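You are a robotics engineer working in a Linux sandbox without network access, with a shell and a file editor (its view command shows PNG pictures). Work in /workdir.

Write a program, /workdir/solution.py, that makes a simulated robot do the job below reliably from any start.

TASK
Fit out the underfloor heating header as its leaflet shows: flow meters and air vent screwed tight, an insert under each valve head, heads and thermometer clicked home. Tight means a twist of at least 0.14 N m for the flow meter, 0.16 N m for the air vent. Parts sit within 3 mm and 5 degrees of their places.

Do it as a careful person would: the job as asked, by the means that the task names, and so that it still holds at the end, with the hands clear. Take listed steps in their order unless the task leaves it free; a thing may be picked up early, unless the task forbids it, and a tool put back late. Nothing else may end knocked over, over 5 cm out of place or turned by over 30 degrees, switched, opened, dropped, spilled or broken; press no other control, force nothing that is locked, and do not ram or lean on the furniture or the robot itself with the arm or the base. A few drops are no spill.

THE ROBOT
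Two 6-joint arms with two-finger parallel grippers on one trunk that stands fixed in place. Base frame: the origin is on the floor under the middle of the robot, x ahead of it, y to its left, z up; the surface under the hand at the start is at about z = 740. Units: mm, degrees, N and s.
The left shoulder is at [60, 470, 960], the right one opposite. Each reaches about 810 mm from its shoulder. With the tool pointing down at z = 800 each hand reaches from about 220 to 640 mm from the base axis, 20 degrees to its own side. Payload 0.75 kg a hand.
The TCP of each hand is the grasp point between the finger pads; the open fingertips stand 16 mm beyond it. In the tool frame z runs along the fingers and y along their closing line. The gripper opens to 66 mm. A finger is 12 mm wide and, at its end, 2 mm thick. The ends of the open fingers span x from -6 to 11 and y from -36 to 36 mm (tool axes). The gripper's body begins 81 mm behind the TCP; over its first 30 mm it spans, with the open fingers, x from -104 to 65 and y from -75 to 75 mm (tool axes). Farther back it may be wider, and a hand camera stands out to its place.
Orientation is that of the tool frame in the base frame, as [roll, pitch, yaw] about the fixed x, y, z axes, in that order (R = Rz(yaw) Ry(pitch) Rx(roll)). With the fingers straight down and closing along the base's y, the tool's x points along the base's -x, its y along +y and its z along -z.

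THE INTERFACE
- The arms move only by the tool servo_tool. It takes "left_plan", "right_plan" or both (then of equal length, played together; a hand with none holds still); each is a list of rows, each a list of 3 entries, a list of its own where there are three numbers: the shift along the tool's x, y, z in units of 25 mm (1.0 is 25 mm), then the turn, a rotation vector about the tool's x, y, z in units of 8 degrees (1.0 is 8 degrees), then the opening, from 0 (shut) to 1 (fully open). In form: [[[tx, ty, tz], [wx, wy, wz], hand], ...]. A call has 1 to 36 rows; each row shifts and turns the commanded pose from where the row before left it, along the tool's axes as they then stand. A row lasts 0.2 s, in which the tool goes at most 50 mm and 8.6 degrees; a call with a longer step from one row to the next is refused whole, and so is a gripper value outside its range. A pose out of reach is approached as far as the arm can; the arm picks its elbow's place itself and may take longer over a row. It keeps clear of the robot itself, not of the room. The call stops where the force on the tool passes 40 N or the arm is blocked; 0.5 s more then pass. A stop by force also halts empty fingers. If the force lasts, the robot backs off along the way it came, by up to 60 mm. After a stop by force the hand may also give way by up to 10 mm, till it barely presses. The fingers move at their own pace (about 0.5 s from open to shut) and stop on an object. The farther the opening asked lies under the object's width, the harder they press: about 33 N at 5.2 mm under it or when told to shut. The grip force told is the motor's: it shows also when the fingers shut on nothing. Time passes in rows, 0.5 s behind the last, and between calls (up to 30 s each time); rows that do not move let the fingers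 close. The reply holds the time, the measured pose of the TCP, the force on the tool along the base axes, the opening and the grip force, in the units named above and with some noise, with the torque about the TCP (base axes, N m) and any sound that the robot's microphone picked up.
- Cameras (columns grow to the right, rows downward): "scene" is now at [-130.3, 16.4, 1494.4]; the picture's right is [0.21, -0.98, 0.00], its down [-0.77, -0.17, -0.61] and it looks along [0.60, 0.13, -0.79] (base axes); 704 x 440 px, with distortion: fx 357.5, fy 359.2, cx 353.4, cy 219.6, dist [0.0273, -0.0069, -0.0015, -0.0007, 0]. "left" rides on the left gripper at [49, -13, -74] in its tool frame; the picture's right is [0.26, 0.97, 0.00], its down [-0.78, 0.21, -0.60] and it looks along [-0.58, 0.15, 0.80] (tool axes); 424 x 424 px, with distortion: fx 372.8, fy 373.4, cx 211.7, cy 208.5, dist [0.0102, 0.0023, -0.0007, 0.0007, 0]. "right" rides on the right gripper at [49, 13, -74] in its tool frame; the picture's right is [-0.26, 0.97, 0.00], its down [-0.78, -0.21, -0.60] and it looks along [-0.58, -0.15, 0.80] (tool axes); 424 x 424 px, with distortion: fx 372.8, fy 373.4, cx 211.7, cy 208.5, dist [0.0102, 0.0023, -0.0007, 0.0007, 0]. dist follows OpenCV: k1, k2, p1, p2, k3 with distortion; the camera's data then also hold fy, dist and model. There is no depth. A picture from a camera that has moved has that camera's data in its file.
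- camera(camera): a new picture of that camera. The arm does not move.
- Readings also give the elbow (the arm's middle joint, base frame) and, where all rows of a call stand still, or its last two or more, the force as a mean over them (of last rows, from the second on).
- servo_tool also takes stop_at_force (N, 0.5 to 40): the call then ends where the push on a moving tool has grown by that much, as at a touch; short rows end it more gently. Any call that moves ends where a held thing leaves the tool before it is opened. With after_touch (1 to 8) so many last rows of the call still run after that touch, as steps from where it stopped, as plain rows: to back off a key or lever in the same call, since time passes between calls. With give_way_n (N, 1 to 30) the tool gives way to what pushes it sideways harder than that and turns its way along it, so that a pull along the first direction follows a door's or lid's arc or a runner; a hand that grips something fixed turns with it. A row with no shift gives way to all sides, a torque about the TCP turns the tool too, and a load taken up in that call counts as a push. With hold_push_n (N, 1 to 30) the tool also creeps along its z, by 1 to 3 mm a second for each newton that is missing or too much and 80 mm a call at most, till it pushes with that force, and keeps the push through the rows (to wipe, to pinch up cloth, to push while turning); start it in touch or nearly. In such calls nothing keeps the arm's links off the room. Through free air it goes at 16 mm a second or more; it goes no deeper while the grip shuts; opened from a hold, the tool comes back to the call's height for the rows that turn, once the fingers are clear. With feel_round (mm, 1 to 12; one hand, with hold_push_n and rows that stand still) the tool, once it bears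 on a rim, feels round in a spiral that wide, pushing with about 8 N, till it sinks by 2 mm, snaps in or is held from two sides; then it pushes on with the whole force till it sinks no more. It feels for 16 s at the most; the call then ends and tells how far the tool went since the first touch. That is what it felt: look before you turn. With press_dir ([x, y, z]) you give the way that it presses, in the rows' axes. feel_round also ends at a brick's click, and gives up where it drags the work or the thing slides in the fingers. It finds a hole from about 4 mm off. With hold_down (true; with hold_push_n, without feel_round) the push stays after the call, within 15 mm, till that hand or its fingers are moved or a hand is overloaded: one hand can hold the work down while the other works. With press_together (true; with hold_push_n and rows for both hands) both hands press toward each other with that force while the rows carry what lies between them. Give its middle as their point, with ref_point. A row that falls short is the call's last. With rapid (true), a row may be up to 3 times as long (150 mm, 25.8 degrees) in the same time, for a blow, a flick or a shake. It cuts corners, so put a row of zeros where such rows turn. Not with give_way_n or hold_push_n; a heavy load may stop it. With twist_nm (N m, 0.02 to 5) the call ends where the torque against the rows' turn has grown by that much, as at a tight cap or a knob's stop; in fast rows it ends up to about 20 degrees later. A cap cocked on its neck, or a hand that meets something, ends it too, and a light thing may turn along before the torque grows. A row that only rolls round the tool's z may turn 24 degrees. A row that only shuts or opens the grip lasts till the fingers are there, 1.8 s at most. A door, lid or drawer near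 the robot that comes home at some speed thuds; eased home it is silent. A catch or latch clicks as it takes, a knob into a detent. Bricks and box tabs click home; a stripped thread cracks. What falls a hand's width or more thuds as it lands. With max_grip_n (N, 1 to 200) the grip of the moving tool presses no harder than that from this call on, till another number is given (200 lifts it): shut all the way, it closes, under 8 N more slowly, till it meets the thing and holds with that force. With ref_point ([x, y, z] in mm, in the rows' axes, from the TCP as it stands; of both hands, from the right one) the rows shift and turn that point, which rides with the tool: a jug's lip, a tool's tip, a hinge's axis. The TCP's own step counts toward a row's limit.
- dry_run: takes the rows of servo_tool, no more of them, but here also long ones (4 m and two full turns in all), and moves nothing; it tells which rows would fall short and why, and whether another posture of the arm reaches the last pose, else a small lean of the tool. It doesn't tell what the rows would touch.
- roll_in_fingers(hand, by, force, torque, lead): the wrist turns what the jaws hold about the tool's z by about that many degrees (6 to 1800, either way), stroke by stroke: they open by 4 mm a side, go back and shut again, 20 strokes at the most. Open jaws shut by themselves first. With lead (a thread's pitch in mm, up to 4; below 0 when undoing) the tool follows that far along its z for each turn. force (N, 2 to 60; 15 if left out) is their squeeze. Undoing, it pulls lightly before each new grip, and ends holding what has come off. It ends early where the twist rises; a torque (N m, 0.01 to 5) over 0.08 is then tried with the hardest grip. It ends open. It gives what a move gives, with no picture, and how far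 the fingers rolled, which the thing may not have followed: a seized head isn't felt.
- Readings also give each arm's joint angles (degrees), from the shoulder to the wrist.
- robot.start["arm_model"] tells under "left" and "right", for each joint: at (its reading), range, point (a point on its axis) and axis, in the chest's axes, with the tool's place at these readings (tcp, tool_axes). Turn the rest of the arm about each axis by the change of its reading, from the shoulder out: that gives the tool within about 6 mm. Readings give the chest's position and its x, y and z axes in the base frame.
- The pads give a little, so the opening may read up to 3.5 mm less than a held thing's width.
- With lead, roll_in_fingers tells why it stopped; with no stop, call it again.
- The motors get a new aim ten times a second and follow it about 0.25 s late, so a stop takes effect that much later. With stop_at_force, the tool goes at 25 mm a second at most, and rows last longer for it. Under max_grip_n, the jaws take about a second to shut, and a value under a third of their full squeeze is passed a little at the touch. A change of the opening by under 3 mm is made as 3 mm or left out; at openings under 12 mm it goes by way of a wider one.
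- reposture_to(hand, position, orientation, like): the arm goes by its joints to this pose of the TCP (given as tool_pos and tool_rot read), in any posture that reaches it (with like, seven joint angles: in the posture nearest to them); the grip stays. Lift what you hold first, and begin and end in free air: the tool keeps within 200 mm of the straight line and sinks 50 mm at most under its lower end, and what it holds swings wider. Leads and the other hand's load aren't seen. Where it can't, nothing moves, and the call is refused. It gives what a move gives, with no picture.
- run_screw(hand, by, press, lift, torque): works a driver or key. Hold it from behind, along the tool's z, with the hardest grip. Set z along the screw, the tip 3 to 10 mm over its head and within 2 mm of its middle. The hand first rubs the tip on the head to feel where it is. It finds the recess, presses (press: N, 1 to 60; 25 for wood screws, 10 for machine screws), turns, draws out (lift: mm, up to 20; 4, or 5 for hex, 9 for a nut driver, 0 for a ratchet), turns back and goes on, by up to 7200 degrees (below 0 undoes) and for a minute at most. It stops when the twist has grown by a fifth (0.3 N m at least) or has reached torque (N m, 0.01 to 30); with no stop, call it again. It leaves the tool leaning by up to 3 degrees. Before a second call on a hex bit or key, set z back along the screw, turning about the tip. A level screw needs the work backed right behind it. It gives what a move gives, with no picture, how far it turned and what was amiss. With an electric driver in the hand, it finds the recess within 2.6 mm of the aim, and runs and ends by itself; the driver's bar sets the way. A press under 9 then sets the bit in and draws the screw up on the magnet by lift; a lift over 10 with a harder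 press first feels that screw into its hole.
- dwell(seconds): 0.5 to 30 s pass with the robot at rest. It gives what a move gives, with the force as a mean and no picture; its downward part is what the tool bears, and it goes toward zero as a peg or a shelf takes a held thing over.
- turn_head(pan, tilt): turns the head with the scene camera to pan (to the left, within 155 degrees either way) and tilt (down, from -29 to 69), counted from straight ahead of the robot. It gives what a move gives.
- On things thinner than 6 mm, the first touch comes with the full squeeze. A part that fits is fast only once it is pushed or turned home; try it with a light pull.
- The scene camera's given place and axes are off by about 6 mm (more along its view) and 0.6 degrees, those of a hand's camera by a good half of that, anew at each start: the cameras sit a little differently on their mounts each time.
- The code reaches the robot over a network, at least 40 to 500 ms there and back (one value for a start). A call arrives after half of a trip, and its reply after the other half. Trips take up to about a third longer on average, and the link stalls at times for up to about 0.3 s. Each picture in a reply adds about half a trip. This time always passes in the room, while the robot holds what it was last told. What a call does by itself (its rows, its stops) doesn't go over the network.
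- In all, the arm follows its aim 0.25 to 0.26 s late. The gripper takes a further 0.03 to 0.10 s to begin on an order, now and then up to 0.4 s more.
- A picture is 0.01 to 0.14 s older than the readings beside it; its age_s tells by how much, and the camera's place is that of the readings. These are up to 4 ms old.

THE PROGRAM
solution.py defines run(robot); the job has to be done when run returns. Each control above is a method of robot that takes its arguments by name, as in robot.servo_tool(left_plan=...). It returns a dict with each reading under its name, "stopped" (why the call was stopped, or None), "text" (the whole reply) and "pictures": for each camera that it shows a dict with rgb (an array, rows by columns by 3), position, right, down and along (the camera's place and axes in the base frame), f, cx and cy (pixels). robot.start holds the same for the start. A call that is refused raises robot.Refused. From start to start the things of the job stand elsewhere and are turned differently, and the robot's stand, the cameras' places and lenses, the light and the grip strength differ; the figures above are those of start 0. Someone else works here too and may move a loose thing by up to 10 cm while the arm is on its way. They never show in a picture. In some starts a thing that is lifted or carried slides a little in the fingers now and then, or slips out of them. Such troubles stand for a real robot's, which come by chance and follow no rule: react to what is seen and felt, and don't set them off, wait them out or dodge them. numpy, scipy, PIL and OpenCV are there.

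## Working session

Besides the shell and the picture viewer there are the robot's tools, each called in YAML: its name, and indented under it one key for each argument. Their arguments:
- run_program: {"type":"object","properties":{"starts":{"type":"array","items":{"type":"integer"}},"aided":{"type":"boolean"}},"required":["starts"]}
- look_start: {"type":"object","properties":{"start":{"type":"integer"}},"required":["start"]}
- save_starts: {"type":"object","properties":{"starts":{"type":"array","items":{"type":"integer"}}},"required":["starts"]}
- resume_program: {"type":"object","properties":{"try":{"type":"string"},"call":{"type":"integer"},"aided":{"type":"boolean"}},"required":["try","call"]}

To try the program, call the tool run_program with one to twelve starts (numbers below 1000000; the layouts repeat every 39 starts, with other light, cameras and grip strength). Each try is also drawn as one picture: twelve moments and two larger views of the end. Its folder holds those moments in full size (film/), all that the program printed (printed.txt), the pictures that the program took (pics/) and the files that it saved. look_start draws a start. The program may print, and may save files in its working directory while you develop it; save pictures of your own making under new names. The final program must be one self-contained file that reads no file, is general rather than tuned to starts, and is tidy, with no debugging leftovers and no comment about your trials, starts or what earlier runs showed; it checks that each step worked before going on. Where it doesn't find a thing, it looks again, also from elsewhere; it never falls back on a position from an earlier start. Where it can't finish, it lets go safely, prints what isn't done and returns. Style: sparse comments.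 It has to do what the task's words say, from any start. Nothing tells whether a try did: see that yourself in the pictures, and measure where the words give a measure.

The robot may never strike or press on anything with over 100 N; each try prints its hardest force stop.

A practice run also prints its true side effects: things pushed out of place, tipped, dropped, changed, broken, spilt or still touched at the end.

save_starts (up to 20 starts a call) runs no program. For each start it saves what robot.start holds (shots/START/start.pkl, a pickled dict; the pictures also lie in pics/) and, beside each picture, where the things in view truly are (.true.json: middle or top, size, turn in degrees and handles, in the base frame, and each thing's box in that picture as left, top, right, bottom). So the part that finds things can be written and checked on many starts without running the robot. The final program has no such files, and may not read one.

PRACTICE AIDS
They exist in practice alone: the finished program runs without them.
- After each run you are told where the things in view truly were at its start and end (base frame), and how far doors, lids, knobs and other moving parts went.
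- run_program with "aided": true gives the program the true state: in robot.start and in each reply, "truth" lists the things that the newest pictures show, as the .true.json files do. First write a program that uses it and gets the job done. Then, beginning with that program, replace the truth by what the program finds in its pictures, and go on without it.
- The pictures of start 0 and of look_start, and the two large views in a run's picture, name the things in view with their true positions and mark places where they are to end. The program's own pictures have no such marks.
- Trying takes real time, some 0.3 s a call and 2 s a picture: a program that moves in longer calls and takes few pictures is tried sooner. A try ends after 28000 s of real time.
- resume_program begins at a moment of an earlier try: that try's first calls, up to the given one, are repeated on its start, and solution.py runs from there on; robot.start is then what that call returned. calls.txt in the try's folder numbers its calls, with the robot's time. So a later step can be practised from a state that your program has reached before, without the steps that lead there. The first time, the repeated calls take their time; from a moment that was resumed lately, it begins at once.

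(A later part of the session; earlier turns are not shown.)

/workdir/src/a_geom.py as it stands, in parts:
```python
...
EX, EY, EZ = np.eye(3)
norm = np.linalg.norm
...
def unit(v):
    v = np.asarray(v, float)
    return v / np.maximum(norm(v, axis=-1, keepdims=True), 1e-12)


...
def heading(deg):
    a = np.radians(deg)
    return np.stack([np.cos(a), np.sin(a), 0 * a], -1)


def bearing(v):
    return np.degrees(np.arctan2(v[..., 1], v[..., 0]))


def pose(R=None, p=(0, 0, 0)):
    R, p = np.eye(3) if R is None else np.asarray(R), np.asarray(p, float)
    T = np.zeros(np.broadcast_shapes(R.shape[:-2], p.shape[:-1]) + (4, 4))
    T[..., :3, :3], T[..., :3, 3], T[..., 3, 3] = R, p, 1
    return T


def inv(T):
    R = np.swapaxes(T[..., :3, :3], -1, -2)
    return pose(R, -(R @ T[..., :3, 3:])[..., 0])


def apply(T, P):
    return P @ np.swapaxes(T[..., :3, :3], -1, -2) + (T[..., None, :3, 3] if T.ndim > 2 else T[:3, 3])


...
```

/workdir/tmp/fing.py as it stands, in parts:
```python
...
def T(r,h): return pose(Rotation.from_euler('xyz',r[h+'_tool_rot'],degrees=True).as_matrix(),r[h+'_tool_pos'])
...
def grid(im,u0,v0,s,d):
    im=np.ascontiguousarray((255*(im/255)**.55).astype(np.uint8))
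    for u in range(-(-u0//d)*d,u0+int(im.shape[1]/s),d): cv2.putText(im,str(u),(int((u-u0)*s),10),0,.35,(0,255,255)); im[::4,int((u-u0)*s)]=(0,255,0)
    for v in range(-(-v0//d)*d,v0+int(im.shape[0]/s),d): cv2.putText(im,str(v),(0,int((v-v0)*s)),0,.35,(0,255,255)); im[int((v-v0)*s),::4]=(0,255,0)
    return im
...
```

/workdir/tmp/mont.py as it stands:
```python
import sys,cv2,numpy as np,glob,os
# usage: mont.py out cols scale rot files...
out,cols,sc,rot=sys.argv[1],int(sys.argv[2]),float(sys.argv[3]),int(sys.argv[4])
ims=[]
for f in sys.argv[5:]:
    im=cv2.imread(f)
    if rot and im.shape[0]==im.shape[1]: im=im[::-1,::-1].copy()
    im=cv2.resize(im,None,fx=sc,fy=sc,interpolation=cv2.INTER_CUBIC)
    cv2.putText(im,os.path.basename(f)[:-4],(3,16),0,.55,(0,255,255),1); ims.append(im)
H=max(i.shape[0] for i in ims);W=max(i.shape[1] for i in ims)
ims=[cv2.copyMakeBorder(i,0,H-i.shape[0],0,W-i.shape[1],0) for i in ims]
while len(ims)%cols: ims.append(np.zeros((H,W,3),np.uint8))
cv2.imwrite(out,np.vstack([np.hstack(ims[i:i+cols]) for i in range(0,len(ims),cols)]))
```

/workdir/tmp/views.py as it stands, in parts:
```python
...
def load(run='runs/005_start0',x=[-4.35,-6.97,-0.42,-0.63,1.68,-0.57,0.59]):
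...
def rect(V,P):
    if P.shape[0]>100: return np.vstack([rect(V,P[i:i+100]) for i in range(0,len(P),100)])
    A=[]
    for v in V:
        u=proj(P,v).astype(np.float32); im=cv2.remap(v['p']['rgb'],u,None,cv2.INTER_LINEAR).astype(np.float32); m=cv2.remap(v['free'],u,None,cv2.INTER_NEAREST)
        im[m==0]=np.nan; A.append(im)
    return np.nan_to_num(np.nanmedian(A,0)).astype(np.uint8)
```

View /workdir/tmp/a.png

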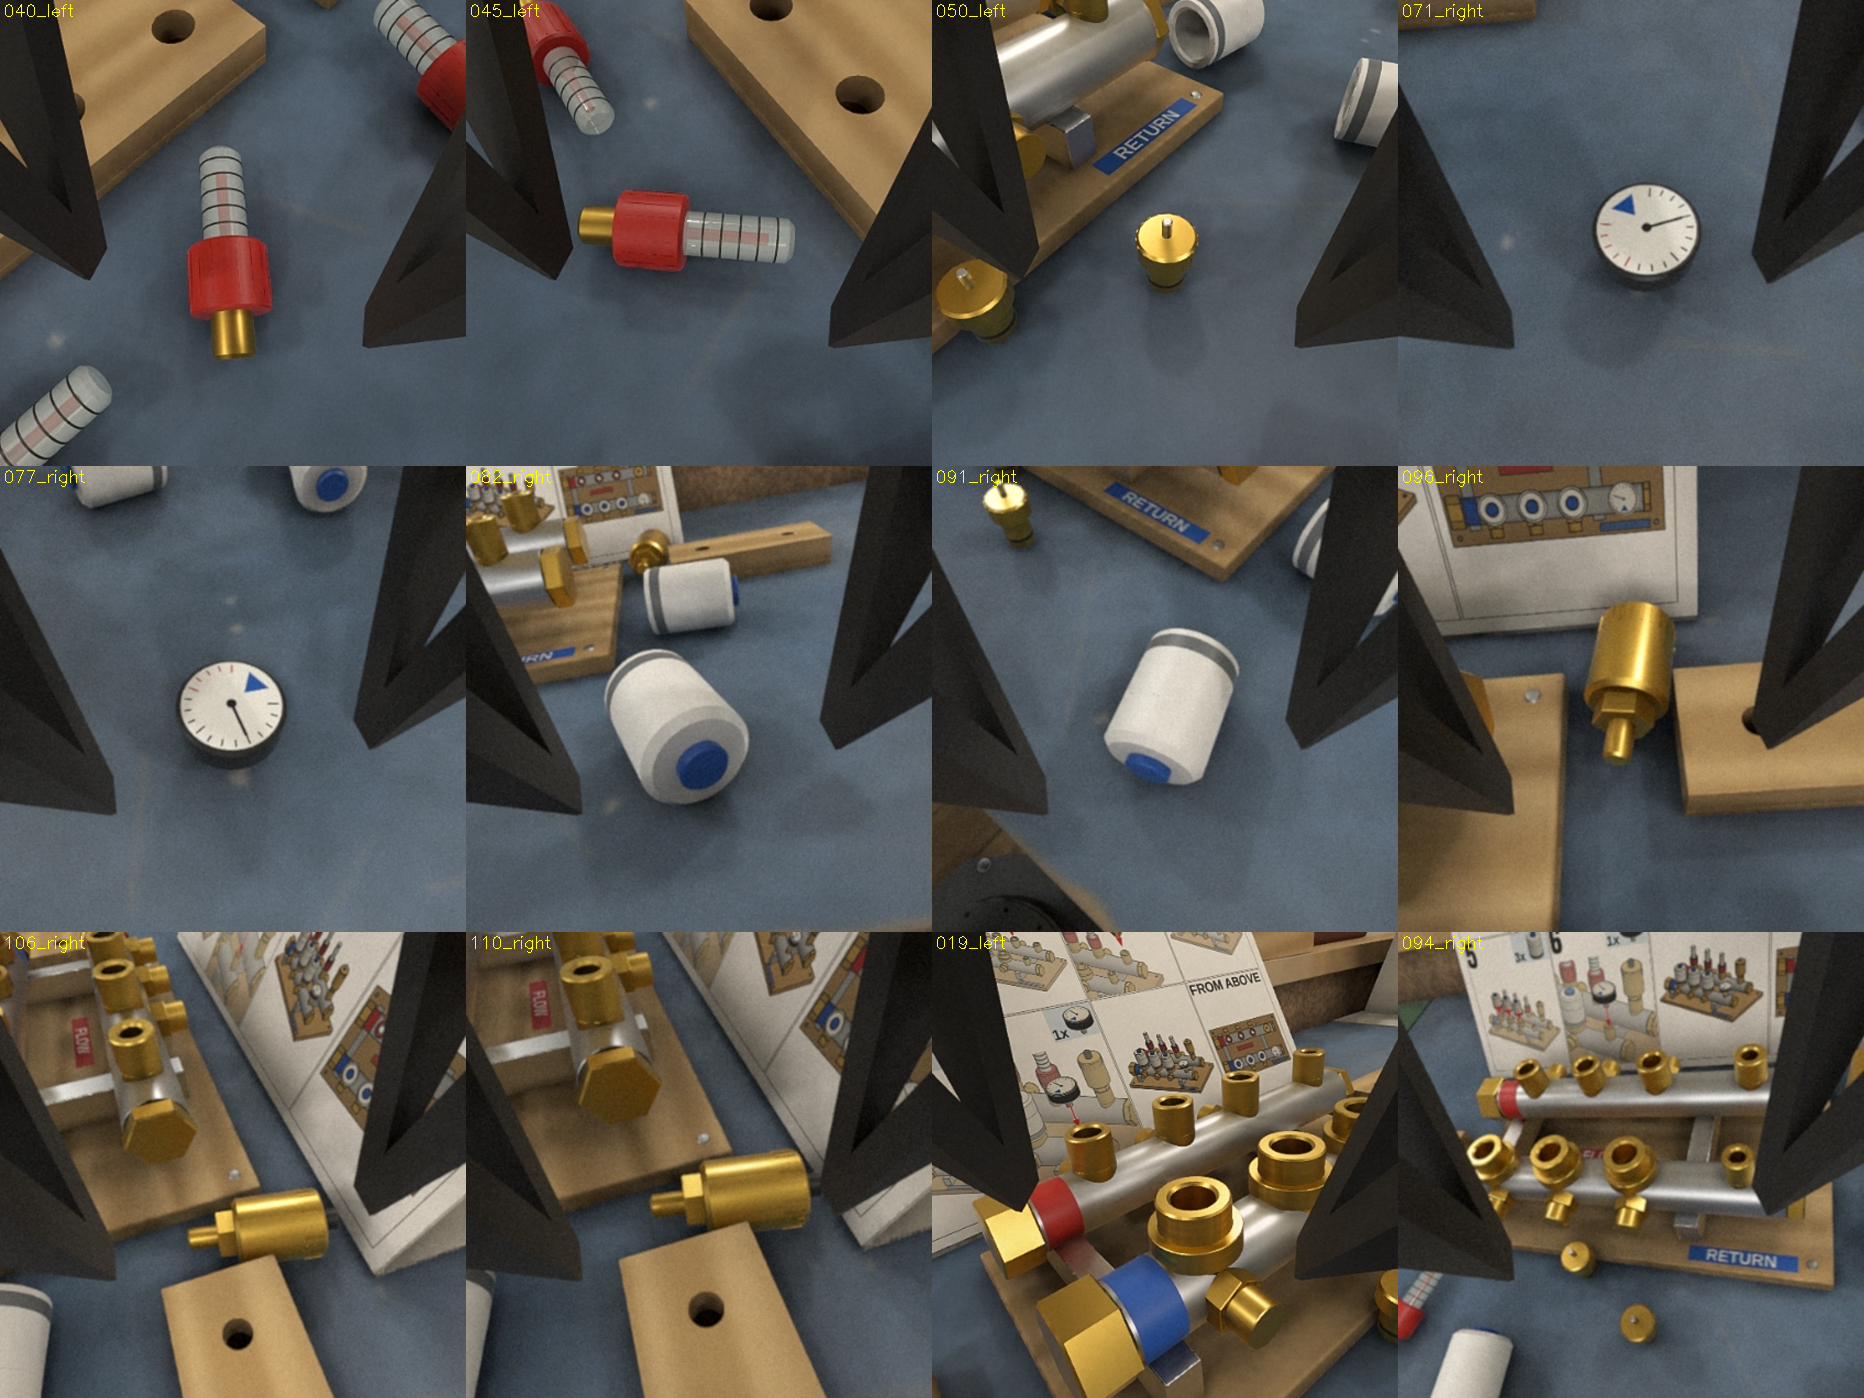

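View /workdir/tmp/b.png

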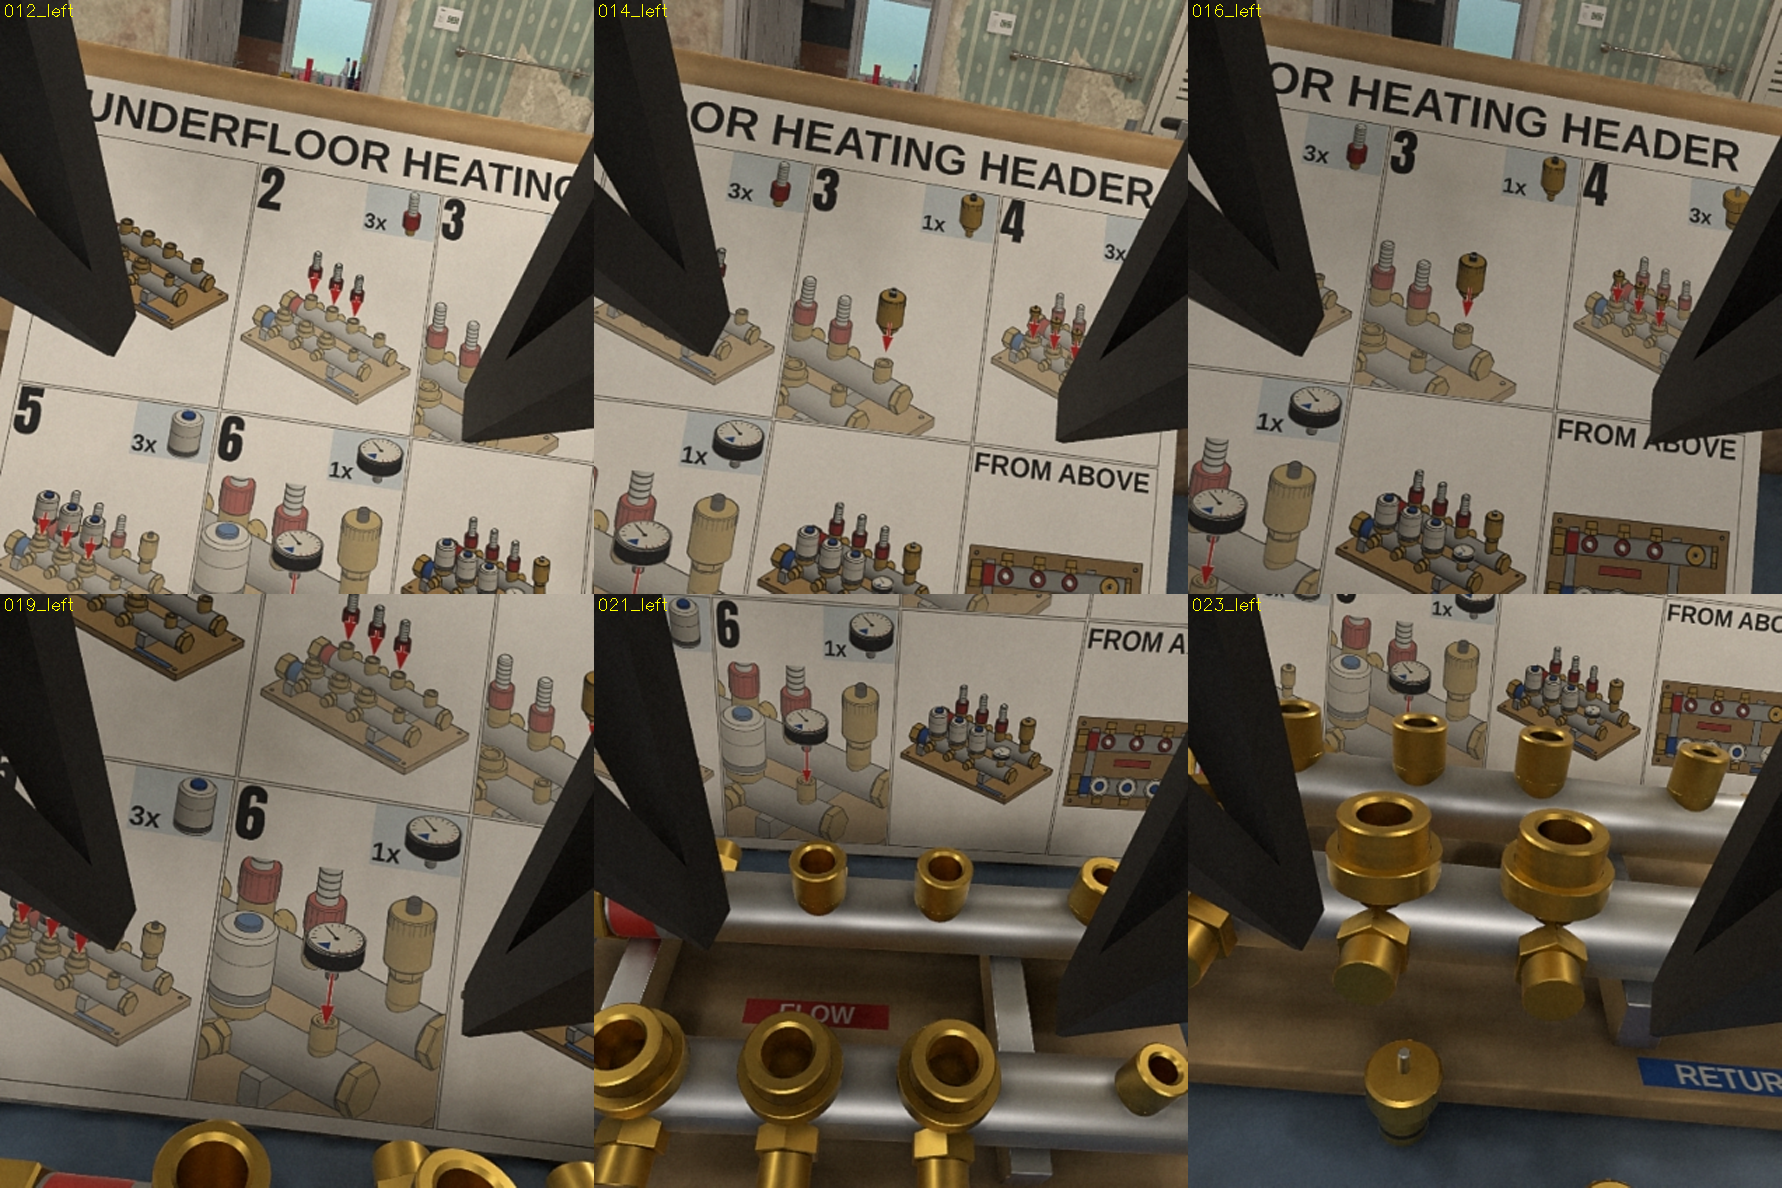

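```bash
cd /workdir && python3 tmp/mont.py tmp/a.png 3 1.5 1 runs/005_start0/pics/{011_left,024_left,039_left,077_right,090_right,106_right}.png; cat tmp/errfit.py; cat tmp/base1.py | head -50; python3 -c "
import pickle
st,log=pickle.load(open('runs/005_start0/log.pkl','rb'))
print(st['arm_model']['left']); print(st['text'][:1500])"
```

```text
import sys; sys.path.insert(0,'tmp')
from base1 import *
from scipy.optimize import least_squares
np.set_printoptions(suppress=True,linewidth=200,precision=2)
run=sys.argv[1]
start,log=pickle.load(open(f'{run}/log.pkl','rb')); S=pickle.load(open(f'{run}/sfm.pkl','rb'))
V=[l for l in log if l[0]!='scene']
kin={h:Kin(start['arm_model'][h]) for h in('left','right')}
D=[]
for i,(h,p,rd,cmd,tr) in enumerate(V):
    if ((S['ci']==i)&(S['e']<1)).sum()<40: continue
    tp=np.array(rd[h+'_tool_pos']);tR=rpy(rd[h+'_tool_rot']); q=np.array(rd[h+'_joint angles'])[[0,1,3,4,5,6]]
    a,A,J=kin[h].fk(q)
    Rc=Rot.from_matrix(np.array([p['right'],p['down'],p['along']]).T).as_matrix()
    qc,_=kin[h].ik(*cmd[h],q); qm,_=kin[h].ik(tp,tR,q)
    D.append(dict(h=h,q=qm,qc=qc,J=J,tp=tp,tR=tR,c=tR.T@(p['position']-tp),Rc=tR.T@Rc,C=S['C'][i],R=S['R'][i],fkerr=a-tp))
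print('fk err',np.abs([d['fkerr'] for d in D]).max(0))
for h in kin: print(h,np.mean([d['c'] for d in D if d['h']==h],0),np.std([d['c'] for d in D if d['h']==h],0))
def grav(d):
    J=d['J']; ax=J[3:].T; lin=np.degrees(J[:3].T)
    com=lin+np.cross(ax,d['tR']@[-10,0,-110])
    return -com[:,2]/400
def model(x,d,use):
    o=7+(0 if d['h']=='left' else 30); P=x[o:o+30].reshape(5,6)
    dq=P[0]*use[0]+P[1]*grav(d)*use[1]+use[3]*P[3]*np.tanh((d['qc']-d['q'])/.3)+use[4]*P[4]*(d['qc']-d['q'])
    a,A,_=kin[d['h']].fk(d['q']+dq)
    C=a+A@(d['c']+P[2,:3]*use[2]); R=A@rv(P[2,3:]*use[2])@d['Rc']
    o=np.array([500,70,800.]); G=rv(x[3:6])
    Ct=G@(d['C']-o)*(1+x[6]/100)+o+x[:3]
    return np.r_[Ct-C,logr(G@d['R']@R.T)]
for use in ([1,0,0,0,0],[0,0,1,0,0],[1,0,1,0,0],[1,1,1,0,0],[1,1,1,1,0],[1,1,1,0,1]):
    f=lambda x: np.r_[np.concatenate([model(x,d,use)*[1,1,1,4,4,4] for d in D]),x*.05]
    r=least_squares(f,np.zeros(67),loss='soft_l1'); x=r.x
    E=np.array([model(x,d,use) for d in D]); print(use,'rms',E.std(0),'gauge',x[:7])
    print(np.hstack([x[7:37].reshape(5,6),x[37:].reshape(5,6)])[np.array(use)>0])
import numpy as np, cv2, pickle, os, sys
from scipy.spatial.transform import Rotation as Rot

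def rpy(r): return Rot.from_euler('xyz', r, degrees=True).as_matrix()
def rv(v): return Rot.from_rotvec(np.radians(v)).as_matrix()
def logr(R): return np.degrees(Rot.from_matrix(R).as_rotvec())
DOWN=np.diag([-1.,1,-1])
def ori(yaw=0,pitch=0,roll=0): return rv([0,0,yaw])@rv([0,pitch,0])@rv([roll,0,0])@DOWN
class Kin:
    def __init__(s,m):
        k=[0,1,3,4,5,6]
        s.at=np.array(m['at'])[k]; s.rng=np.array(m['range'])[k]; s.pt=np.array(m['point'])[k]+[0,0,960]; s.ax=np.array(m['axis'])[k]
        s.ax/=np.linalg.norm(s.ax,axis=1)[:,None]
        s.p=np.array(m['tcp'])+[0,0,960]; s.R=Rot.from_matrix(np.array(m['tool_axes']).T).as_matrix()
    def fk(s,q):
        R=np.eye(3); t=np.zeros(3); A=[];P=[]
        for i in range(6):
            A.append(R@s.ax[i]); P.append(R@s.pt[i]+t)
            Q=rv(s.ax[i]*(q[i]-s.at[i])); t=t+R@(s.pt[i]-Q@s.pt[i]); R=R@Q
        p=R@s.p+t; A=np.array(A);P=np.array(P)
        J=np.vstack([np.radians(np.cross(A,p-P)).T,A.T])
        return p,R@s.R,J
    def ik(s,p,R,q):
        q=np.array(q,float)
        for _ in range(60):
            a,A,J=s.fk(q); e=np.r_[p-a,logr(R@A.T)]
            if np.abs(e).max()<1e-3: break
            d=np.linalg.solve(J.T@J+1e-3*np.eye(6),J.T@e); d*=min(1,15/np.abs(d).max()); q=np.clip(q+d,s.rng[:,0],s.rng[:,1])
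        return q,np.abs(e).max()
class Bot:
    def __init__(s,robot):
        s.r=robot; s.last=robot.start; s.grip={'left':1.,'right':1.}; s.log=[]
        s.cmd={h:s.pose(h) for h in s.grip}; s.kin={h:Kin(robot.start['arm_model'][h]) for h in s.grip}
    def pose(s,h): return np.array(s.last[h+'_tool_pos'],float), rpy(s.last[h+'_tool_rot'])
    def q(s,h): return np.array(s.last[h+'_joint angles'])[[0,1,3,4,5,6]]
    def rows(s,p0,R0,p1,R1,g,step=35,astep=8):
        w=logr(R0.T@R1); n=int(max(1,np.ceil(np.linalg.norm(p1-p0)/step),np.ceil(np.linalg.norm(w)/astep)))
        out=[]; R=R0
        for i in range(n):
            out.append([list(R.T@(p1-p0)/n/25),list(w/n/8),g]); R=R@rv(w/n)
        return out
    def servo(s,h,rows,**k):
        s.last=s.r.servo_tool(**{h+'_plan':rows},**k); return s.last
    def goto(s,h,p,R,pad=2,**k):
        p=np.array(p,float); p0,R0=s.cmd[h]; rows=s.rows(p0,R0,p,R,s.grip[h])+[[[0,0,0],[0,0,0],s.grip[h]]]*pad
        for i in range(0,len(rows),36): s.servo(h,rows[i:i+36],**k)
        s.cmd[h]=(p,R)
        q,Q=s.pose(h); qc,_=s.kin[h].ik(p,R,s.q(h)); qm,_=s.kin[h].ik(q,Q,s.q(h))
        print('goto',h,np.round(p,1),'err',np.round(q-p,1),np.round(logr(Q@R.T),1),'dq',np.round(qm-qc,2),'q',s.q(h),s.last['stopped'] or '')
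    def pic(s,c):
{'at': [42.69, 16.27, 0.0, 82.53, 0.06, 81.92, 42.57], 'range': [[-175.0, 175.0], [-104.0, 70.0], [0.0, 0.0], [2.0, 178.0], [-175.0, 175.0], [-105.0, 126.0], [-175.0, 175.0]], 'point': [[60.0, 470.0, -48.0], [60.0, 470.0, 0.0], [60.0, 470.0, 0.0], [163.8, 374.3, 271.3], [309.1, 240.3, 240.7], [381.7, 173.3, 225.4], [380.7, 174.1, 120.7]], 'axis': [[0.0, 0.0, -1.0], [0.678, 0.735, 0.0], [0.0, 0.0, 0.0], [0.678, 0.735, 0.0], [-0.7264, 0.67, 0.153], [0.6779, 0.7352, -0.001], [0.0099, -0.0077, 0.9999]], 'slides': [False, False, False, False, False, False, False], 'tcp': [379.8, 174.8, 25.7], 'tool_axes': [[-1.0, 0.0011, 0.0091], [0.0011, 1.0, 0.0077], [-0.0091, 0.0077, -0.9999]]}
t: 0.0
left_tool_pos: [379.7, 174.9, 985.5]
left_tool_rot: [179.6, -0.5, 179.9]
left_ft_force: [-0.3, -1.0, 1.0]
left_wrist_torque: [0.01, -0.02, 0.03]
left_grip_width: 65.9
left_gripper_force: 0.1
left_joint angles: [42.7, 16.3, 0.0, 82.5, 0.1, 81.9, 42.6]
left_elbow: [164.0, 374.2, 1231.1]
right_tool_pos: [342.5, -90.0, 1018.2]
right_tool_rot: [-179.3, -0.4, -180.0]
right_ft_force: [-0.9, -0.2, -0.3]
right_wrist_torque: [0.03, -0.02, -0.04]
right_grip_width: 65.9
right_gripper_force: 0.0
right_joint angles: [53.4, 24.0, 0.0, 64.4, 0.0, 92.4, 53.3]
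right_elbow: [165.0, -328.0, 1210.0]
chest position: [0.2, 0.1, 960.0]
chest axes: [[1.0, 0.0, 0.0], [0.0, 1.0, 0.0], [0.0, 0.0, 1.0]]
head pan, tilt: [12.1, 52.3]
```

View /workdir/tmp/a.png

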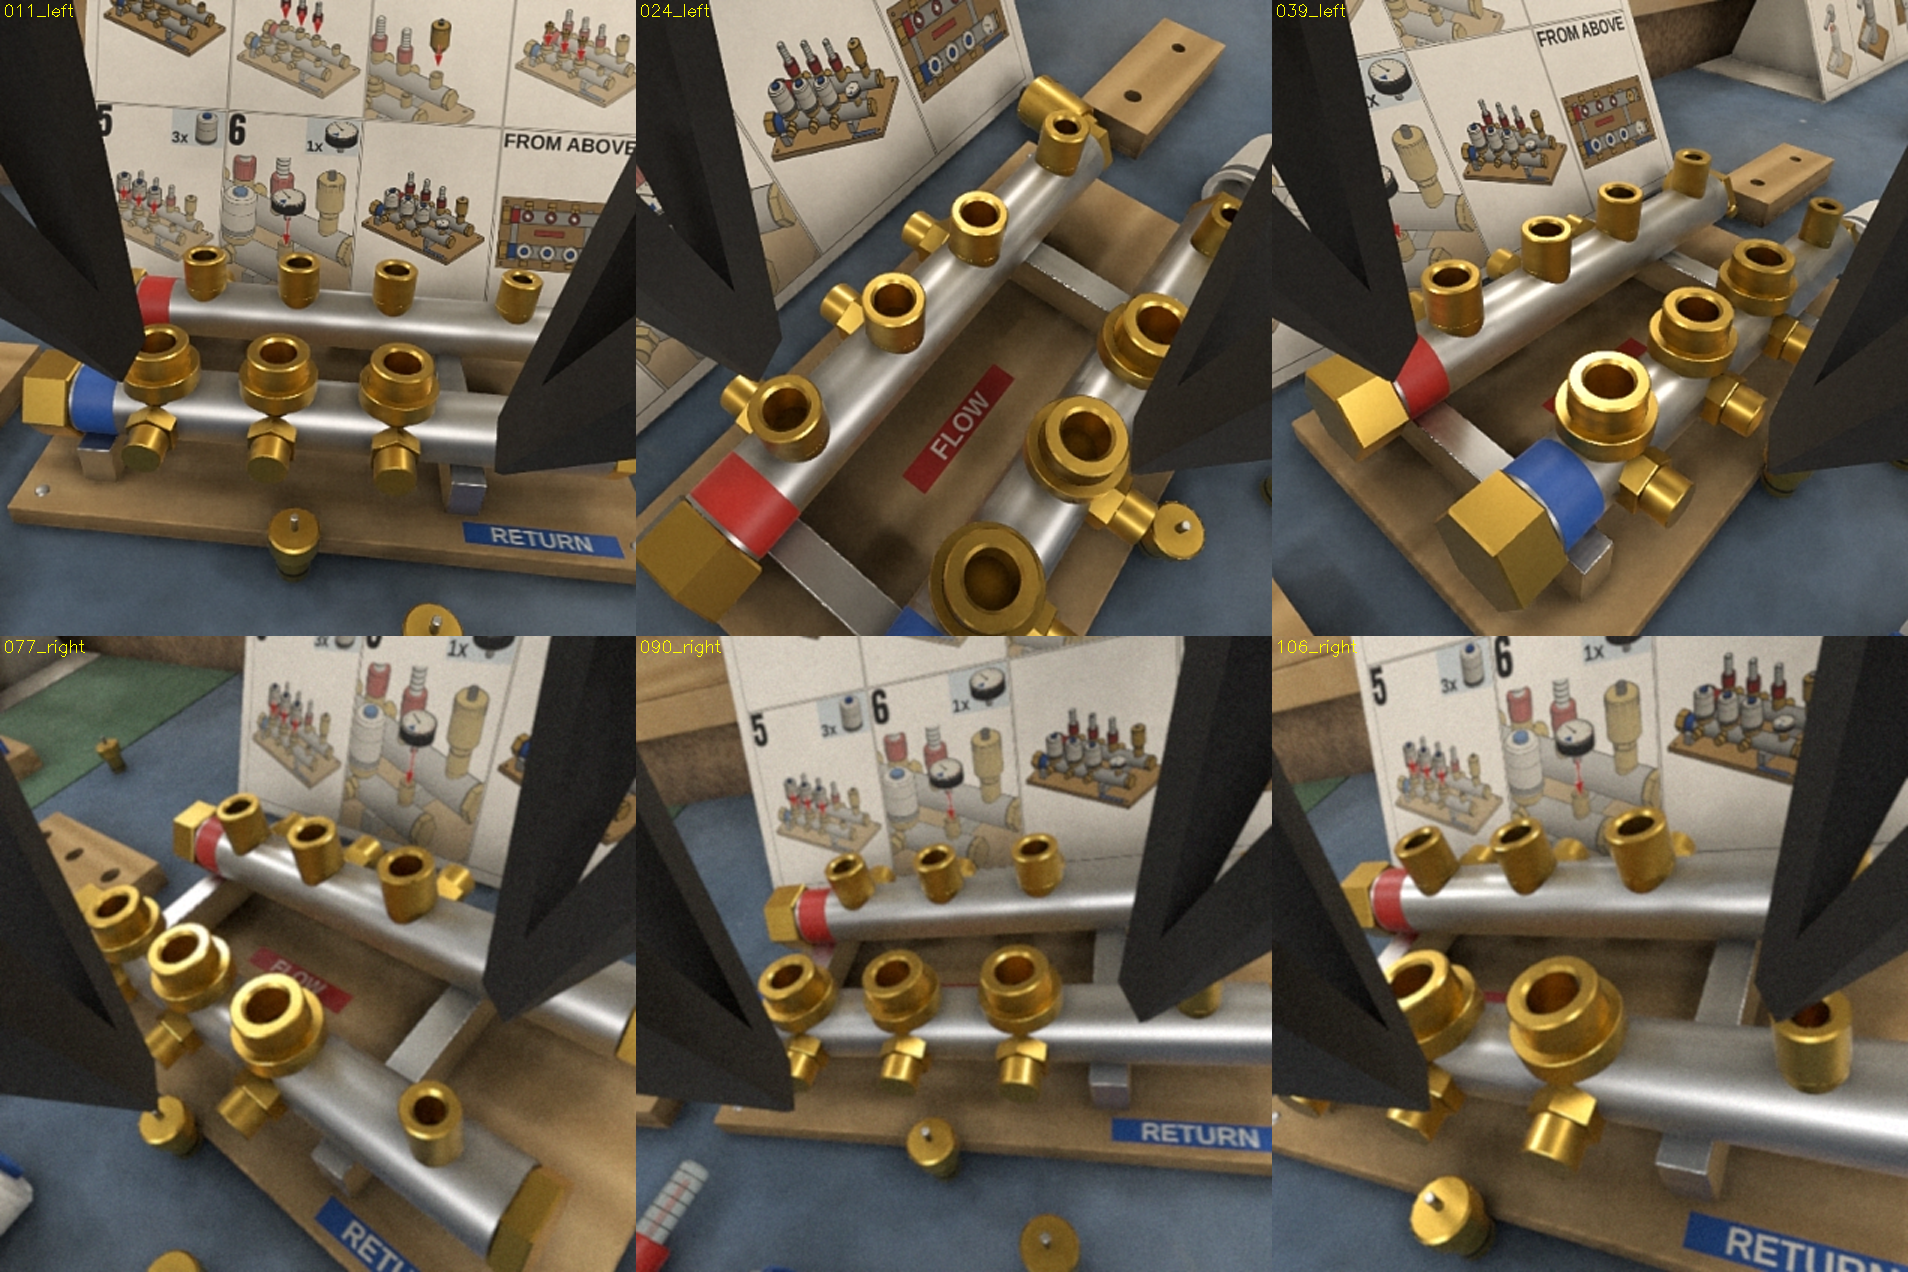

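```bash
cd /workdir && sed -i 's/^from scipy.optimize import least_squares/from scipy.optimize import least_squares\nfrom scipy.spatial import ConvexHull/' src/a_geom.py && cat > src/b_solids.py <<'EOF'
# ---------------------------------------------------------------- solids

TABLE, BRASS, BORE, STEEL, RED, BLUE, WOOD, WHITE, GREY, BLACK, GLASS, PAPER, HAND, OTHER = range(14)


class Round:
    """A cone or cylinder about the z axis of `at`."""

    def __init__(self, stuff, z0, z1, d0, d1=None, at=None):
        self.stuff, self.z, self.r = stuff, np.array([z0, z1], float), np.array([d0, d0 if d1 is None else d1]) / 2
        self.at = np.eye(4) if at is None else at
        self.back = inv(self.at)
        self.slope = (self.r[1] - self.r[0]) / (z1 - z0)
        self.middle = apply(self.at, EZ * self.z.mean())
        self.size = np.hypot(self.r.max(), (z1 - z0) / 2)

    def radius(self, z):
        return self.r[0] + self.slope * (z - self.z[0])

    def entry(self, eye, rays):
        o, d = apply(self.back, eye), rays @ self.at[:3, :3]
        r, k = self.radius(o[2]), self.slope * d[:, 2]
        a, b = d[:, 0] ** 2 + d[:, 1] ** 2 - k * k, d[:, :2] @ o[:2] - r * k
        with np.errstate(all="ignore"):
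            side = (-b - np.sqrt(b * b - a * (o[:2] @ o[:2] - r * r))) / a
            z = o[2] + side * d[:, 2]
            side[~((z >= self.z[0]) & (z <= self.z[1]))] = np.inf
            end = (d[:, 2] < 0).astype(int)
            cap = (self.z[end] - o[2]) / d[:, 2]
            cap[~(norm(o[:2] + cap[:, None] * d[:, :2], axis=1) <= self.r[end])] = np.inf
        return np.minimum(side, cap), (cap < side).astype(int)

    def distance(self, P):
        P = apply(self.back, P)
        z = P[..., 2]
        out = np.hypot(P[..., 0], P[..., 1]) - self.radius(np.clip(z, *self.z))
        over = np.maximum(self.z[0] - z, z - self.z[1])
        return np.where((out > 0) & (over > 0), np.hypot(out, over), np.maximum(out, over))

    def edges(self, eye, step):
        o, P, D = apply(self.back, eye), [], []
        for z, r in zip(self.z, self.r):
            n = 2 * int(np.pi * r / step + 2)
            h = heading(np.arange(n) * 360 / n)
            P.append(r * h + z * EZ)
            D.append(np.cross(EZ, h))
        c = self.radius(o[2]) / max(norm(o[:2]), 1e-6)
        n = int((self.z[1] - self.z[0]) / step + 0.6)
        if abs(c) < 1 and n:
            z = self.z[0] + (np.arange(n) + 0.5) / n * (self.z[1] - self.z[0])
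            for h in heading(bearing(o) + np.degrees(np.arccos(c)) * np.array([1, -1])):
                P.append(self.radius(z)[:, None] * h + z[:, None] * EZ)
                D.append(np.tile(EZ + self.slope * h, (n, 1)))
        return apply(self.at, np.vstack(P)), np.vstack(D) @ self.at[:3, :3].T


class Facets:
    """The convex hull of some corners."""

    def __init__(self, stuff, corners):
        self.stuff, self.corners = stuff, np.array(corners, float)
        planes = ConvexHull(self.corners).equations
        self.planes = planes[np.unique(np.round(planes, 4) + 0.0, axis=0, return_index=True)[1]]
        on = (np.abs(self.corners @ self.planes[:, :3].T + self.planes[:, 3]) < 1e-3).astype(int)
        self.lines = self.corners[np.argwhere(np.triu(on @ on.T >= 2, 1))]
        self.middle = self.corners.mean(0)
        self.size = norm(self.corners - self.middle, axis=1).max()

    def entry(self, eye, rays):
        rate = rays @ self.planes[:, :3].T + 1e-12
        t = -(self.planes[:, :3] @ eye + self.planes[:, 3]) / rate
        near = np.where(rate < 0, t, -np.inf)
        hit = near.max(1) < np.where(rate > 0, t, np.inf).min(1)
        return np.where(hit, near.max(1), np.inf), near.argmax(1)

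    def distance(self, P):
        return (P @ self.planes[:, :3].T + self.planes[:, 3]).max(-1)

    def edges(self, eye, step):
        P, D = [], []
        for a, b in self.lines:
            n = int(norm(b - a) / step + 0.6)
            P.append(a + (np.arange(n)[:, None] + 0.5) / max(n, 1) * (b - a))
            D.append(np.tile(b - a, (n, 1)))
        return np.vstack(P), unit(np.vstack(D))


def box(stuff, xs, ys, zs):
    return Facets(stuff, list(itertools.product(xs, ys, zs)))


def nut(stuff, z0, z1, across, at):
    ring = across / 2 * heading(np.arange(6) * 60.0)
    return Facets(stuff, apply(at, np.vstack([ring + z0 * EZ, ring + z1 * EZ])))


def lathe(z, steps, at=None):
    """Pieces stacked from z upward; a step is (stuff, length, diameter[, upper diameter])."""
    tops = z + np.cumsum([s[1] for s in steps])
    return [Round(s[0], top - s[1], top, *s[2:], at=at) for s, top in zip(steps, tops)]


class Body:
    """Pieces that stand at a pose."""

    def __init__(self, pieces, T=None):
        self.pieces, self.T = pieces, np.eye(4) if T is None else T

    def distance(self, P):
        P = apply(inv(self.T), P)
        return np.min([p.distance(P) for p in self.pieces], 0)


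def cast(bodies, eye, rays):
    """Depth, material, face and body that each ray meets first."""
    depth = np.full(len(rays), np.inf)
    stuff, face, owner = np.full(len(rays), OTHER), np.full(len(rays), -1), np.full(len(rays), -1)
    for k, body in enumerate(bodies):
        o, d = apply(inv(body.T), eye), rays @ body.T[:3, :3]
        for j, piece in enumerate(body.pieces):
            to = piece.middle - o
            room = to @ to - piece.size ** 2
            i = np.flatnonzero(d @ to > (np.sqrt(room) if room > 0 else -np.inf))
            if len(i):
                t, f = piece.entry(o, d[i])
                first = (t > 0) & (t < depth[i])
                i = i[first]
                depth[i], stuff[i], face[i], owner[i] = t[first], piece.stuff, f[first] + 100 * j + 100000 * k, k
    return depth, stuff, face, owner
EOF
cat > tmp/rects.py <<'EOF'
from views import *
V,X=load()
sys.path.insert(0,'/workdir/tmp')
from fing import grid
# side rectifications through both bar planes, and top ones
out=[]
def R(P,u0,v0,s,sel=V): return grid(rect(sel,P),u0,v0,s,10)
z,y=np.mgrid[-100:0:.2,-170:170:.2]
Vs=[v for v in V if v['h']=='left']
a=R(np.dstack([467+0*y,70-y,740-z]),-170,-100,5,Vs)
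x,y=np.mgrid[-95:95:.2,-170:170:.2]
b=R(np.dstack([512-x,70-y,783+0*y]),-170,-95,5,Vs)
cv2.imwrite('tmp/a.png',np.vstack([a,b])[...,::-1])
EOF
python3 tmp/rects.py
```

```text
(no output)
```

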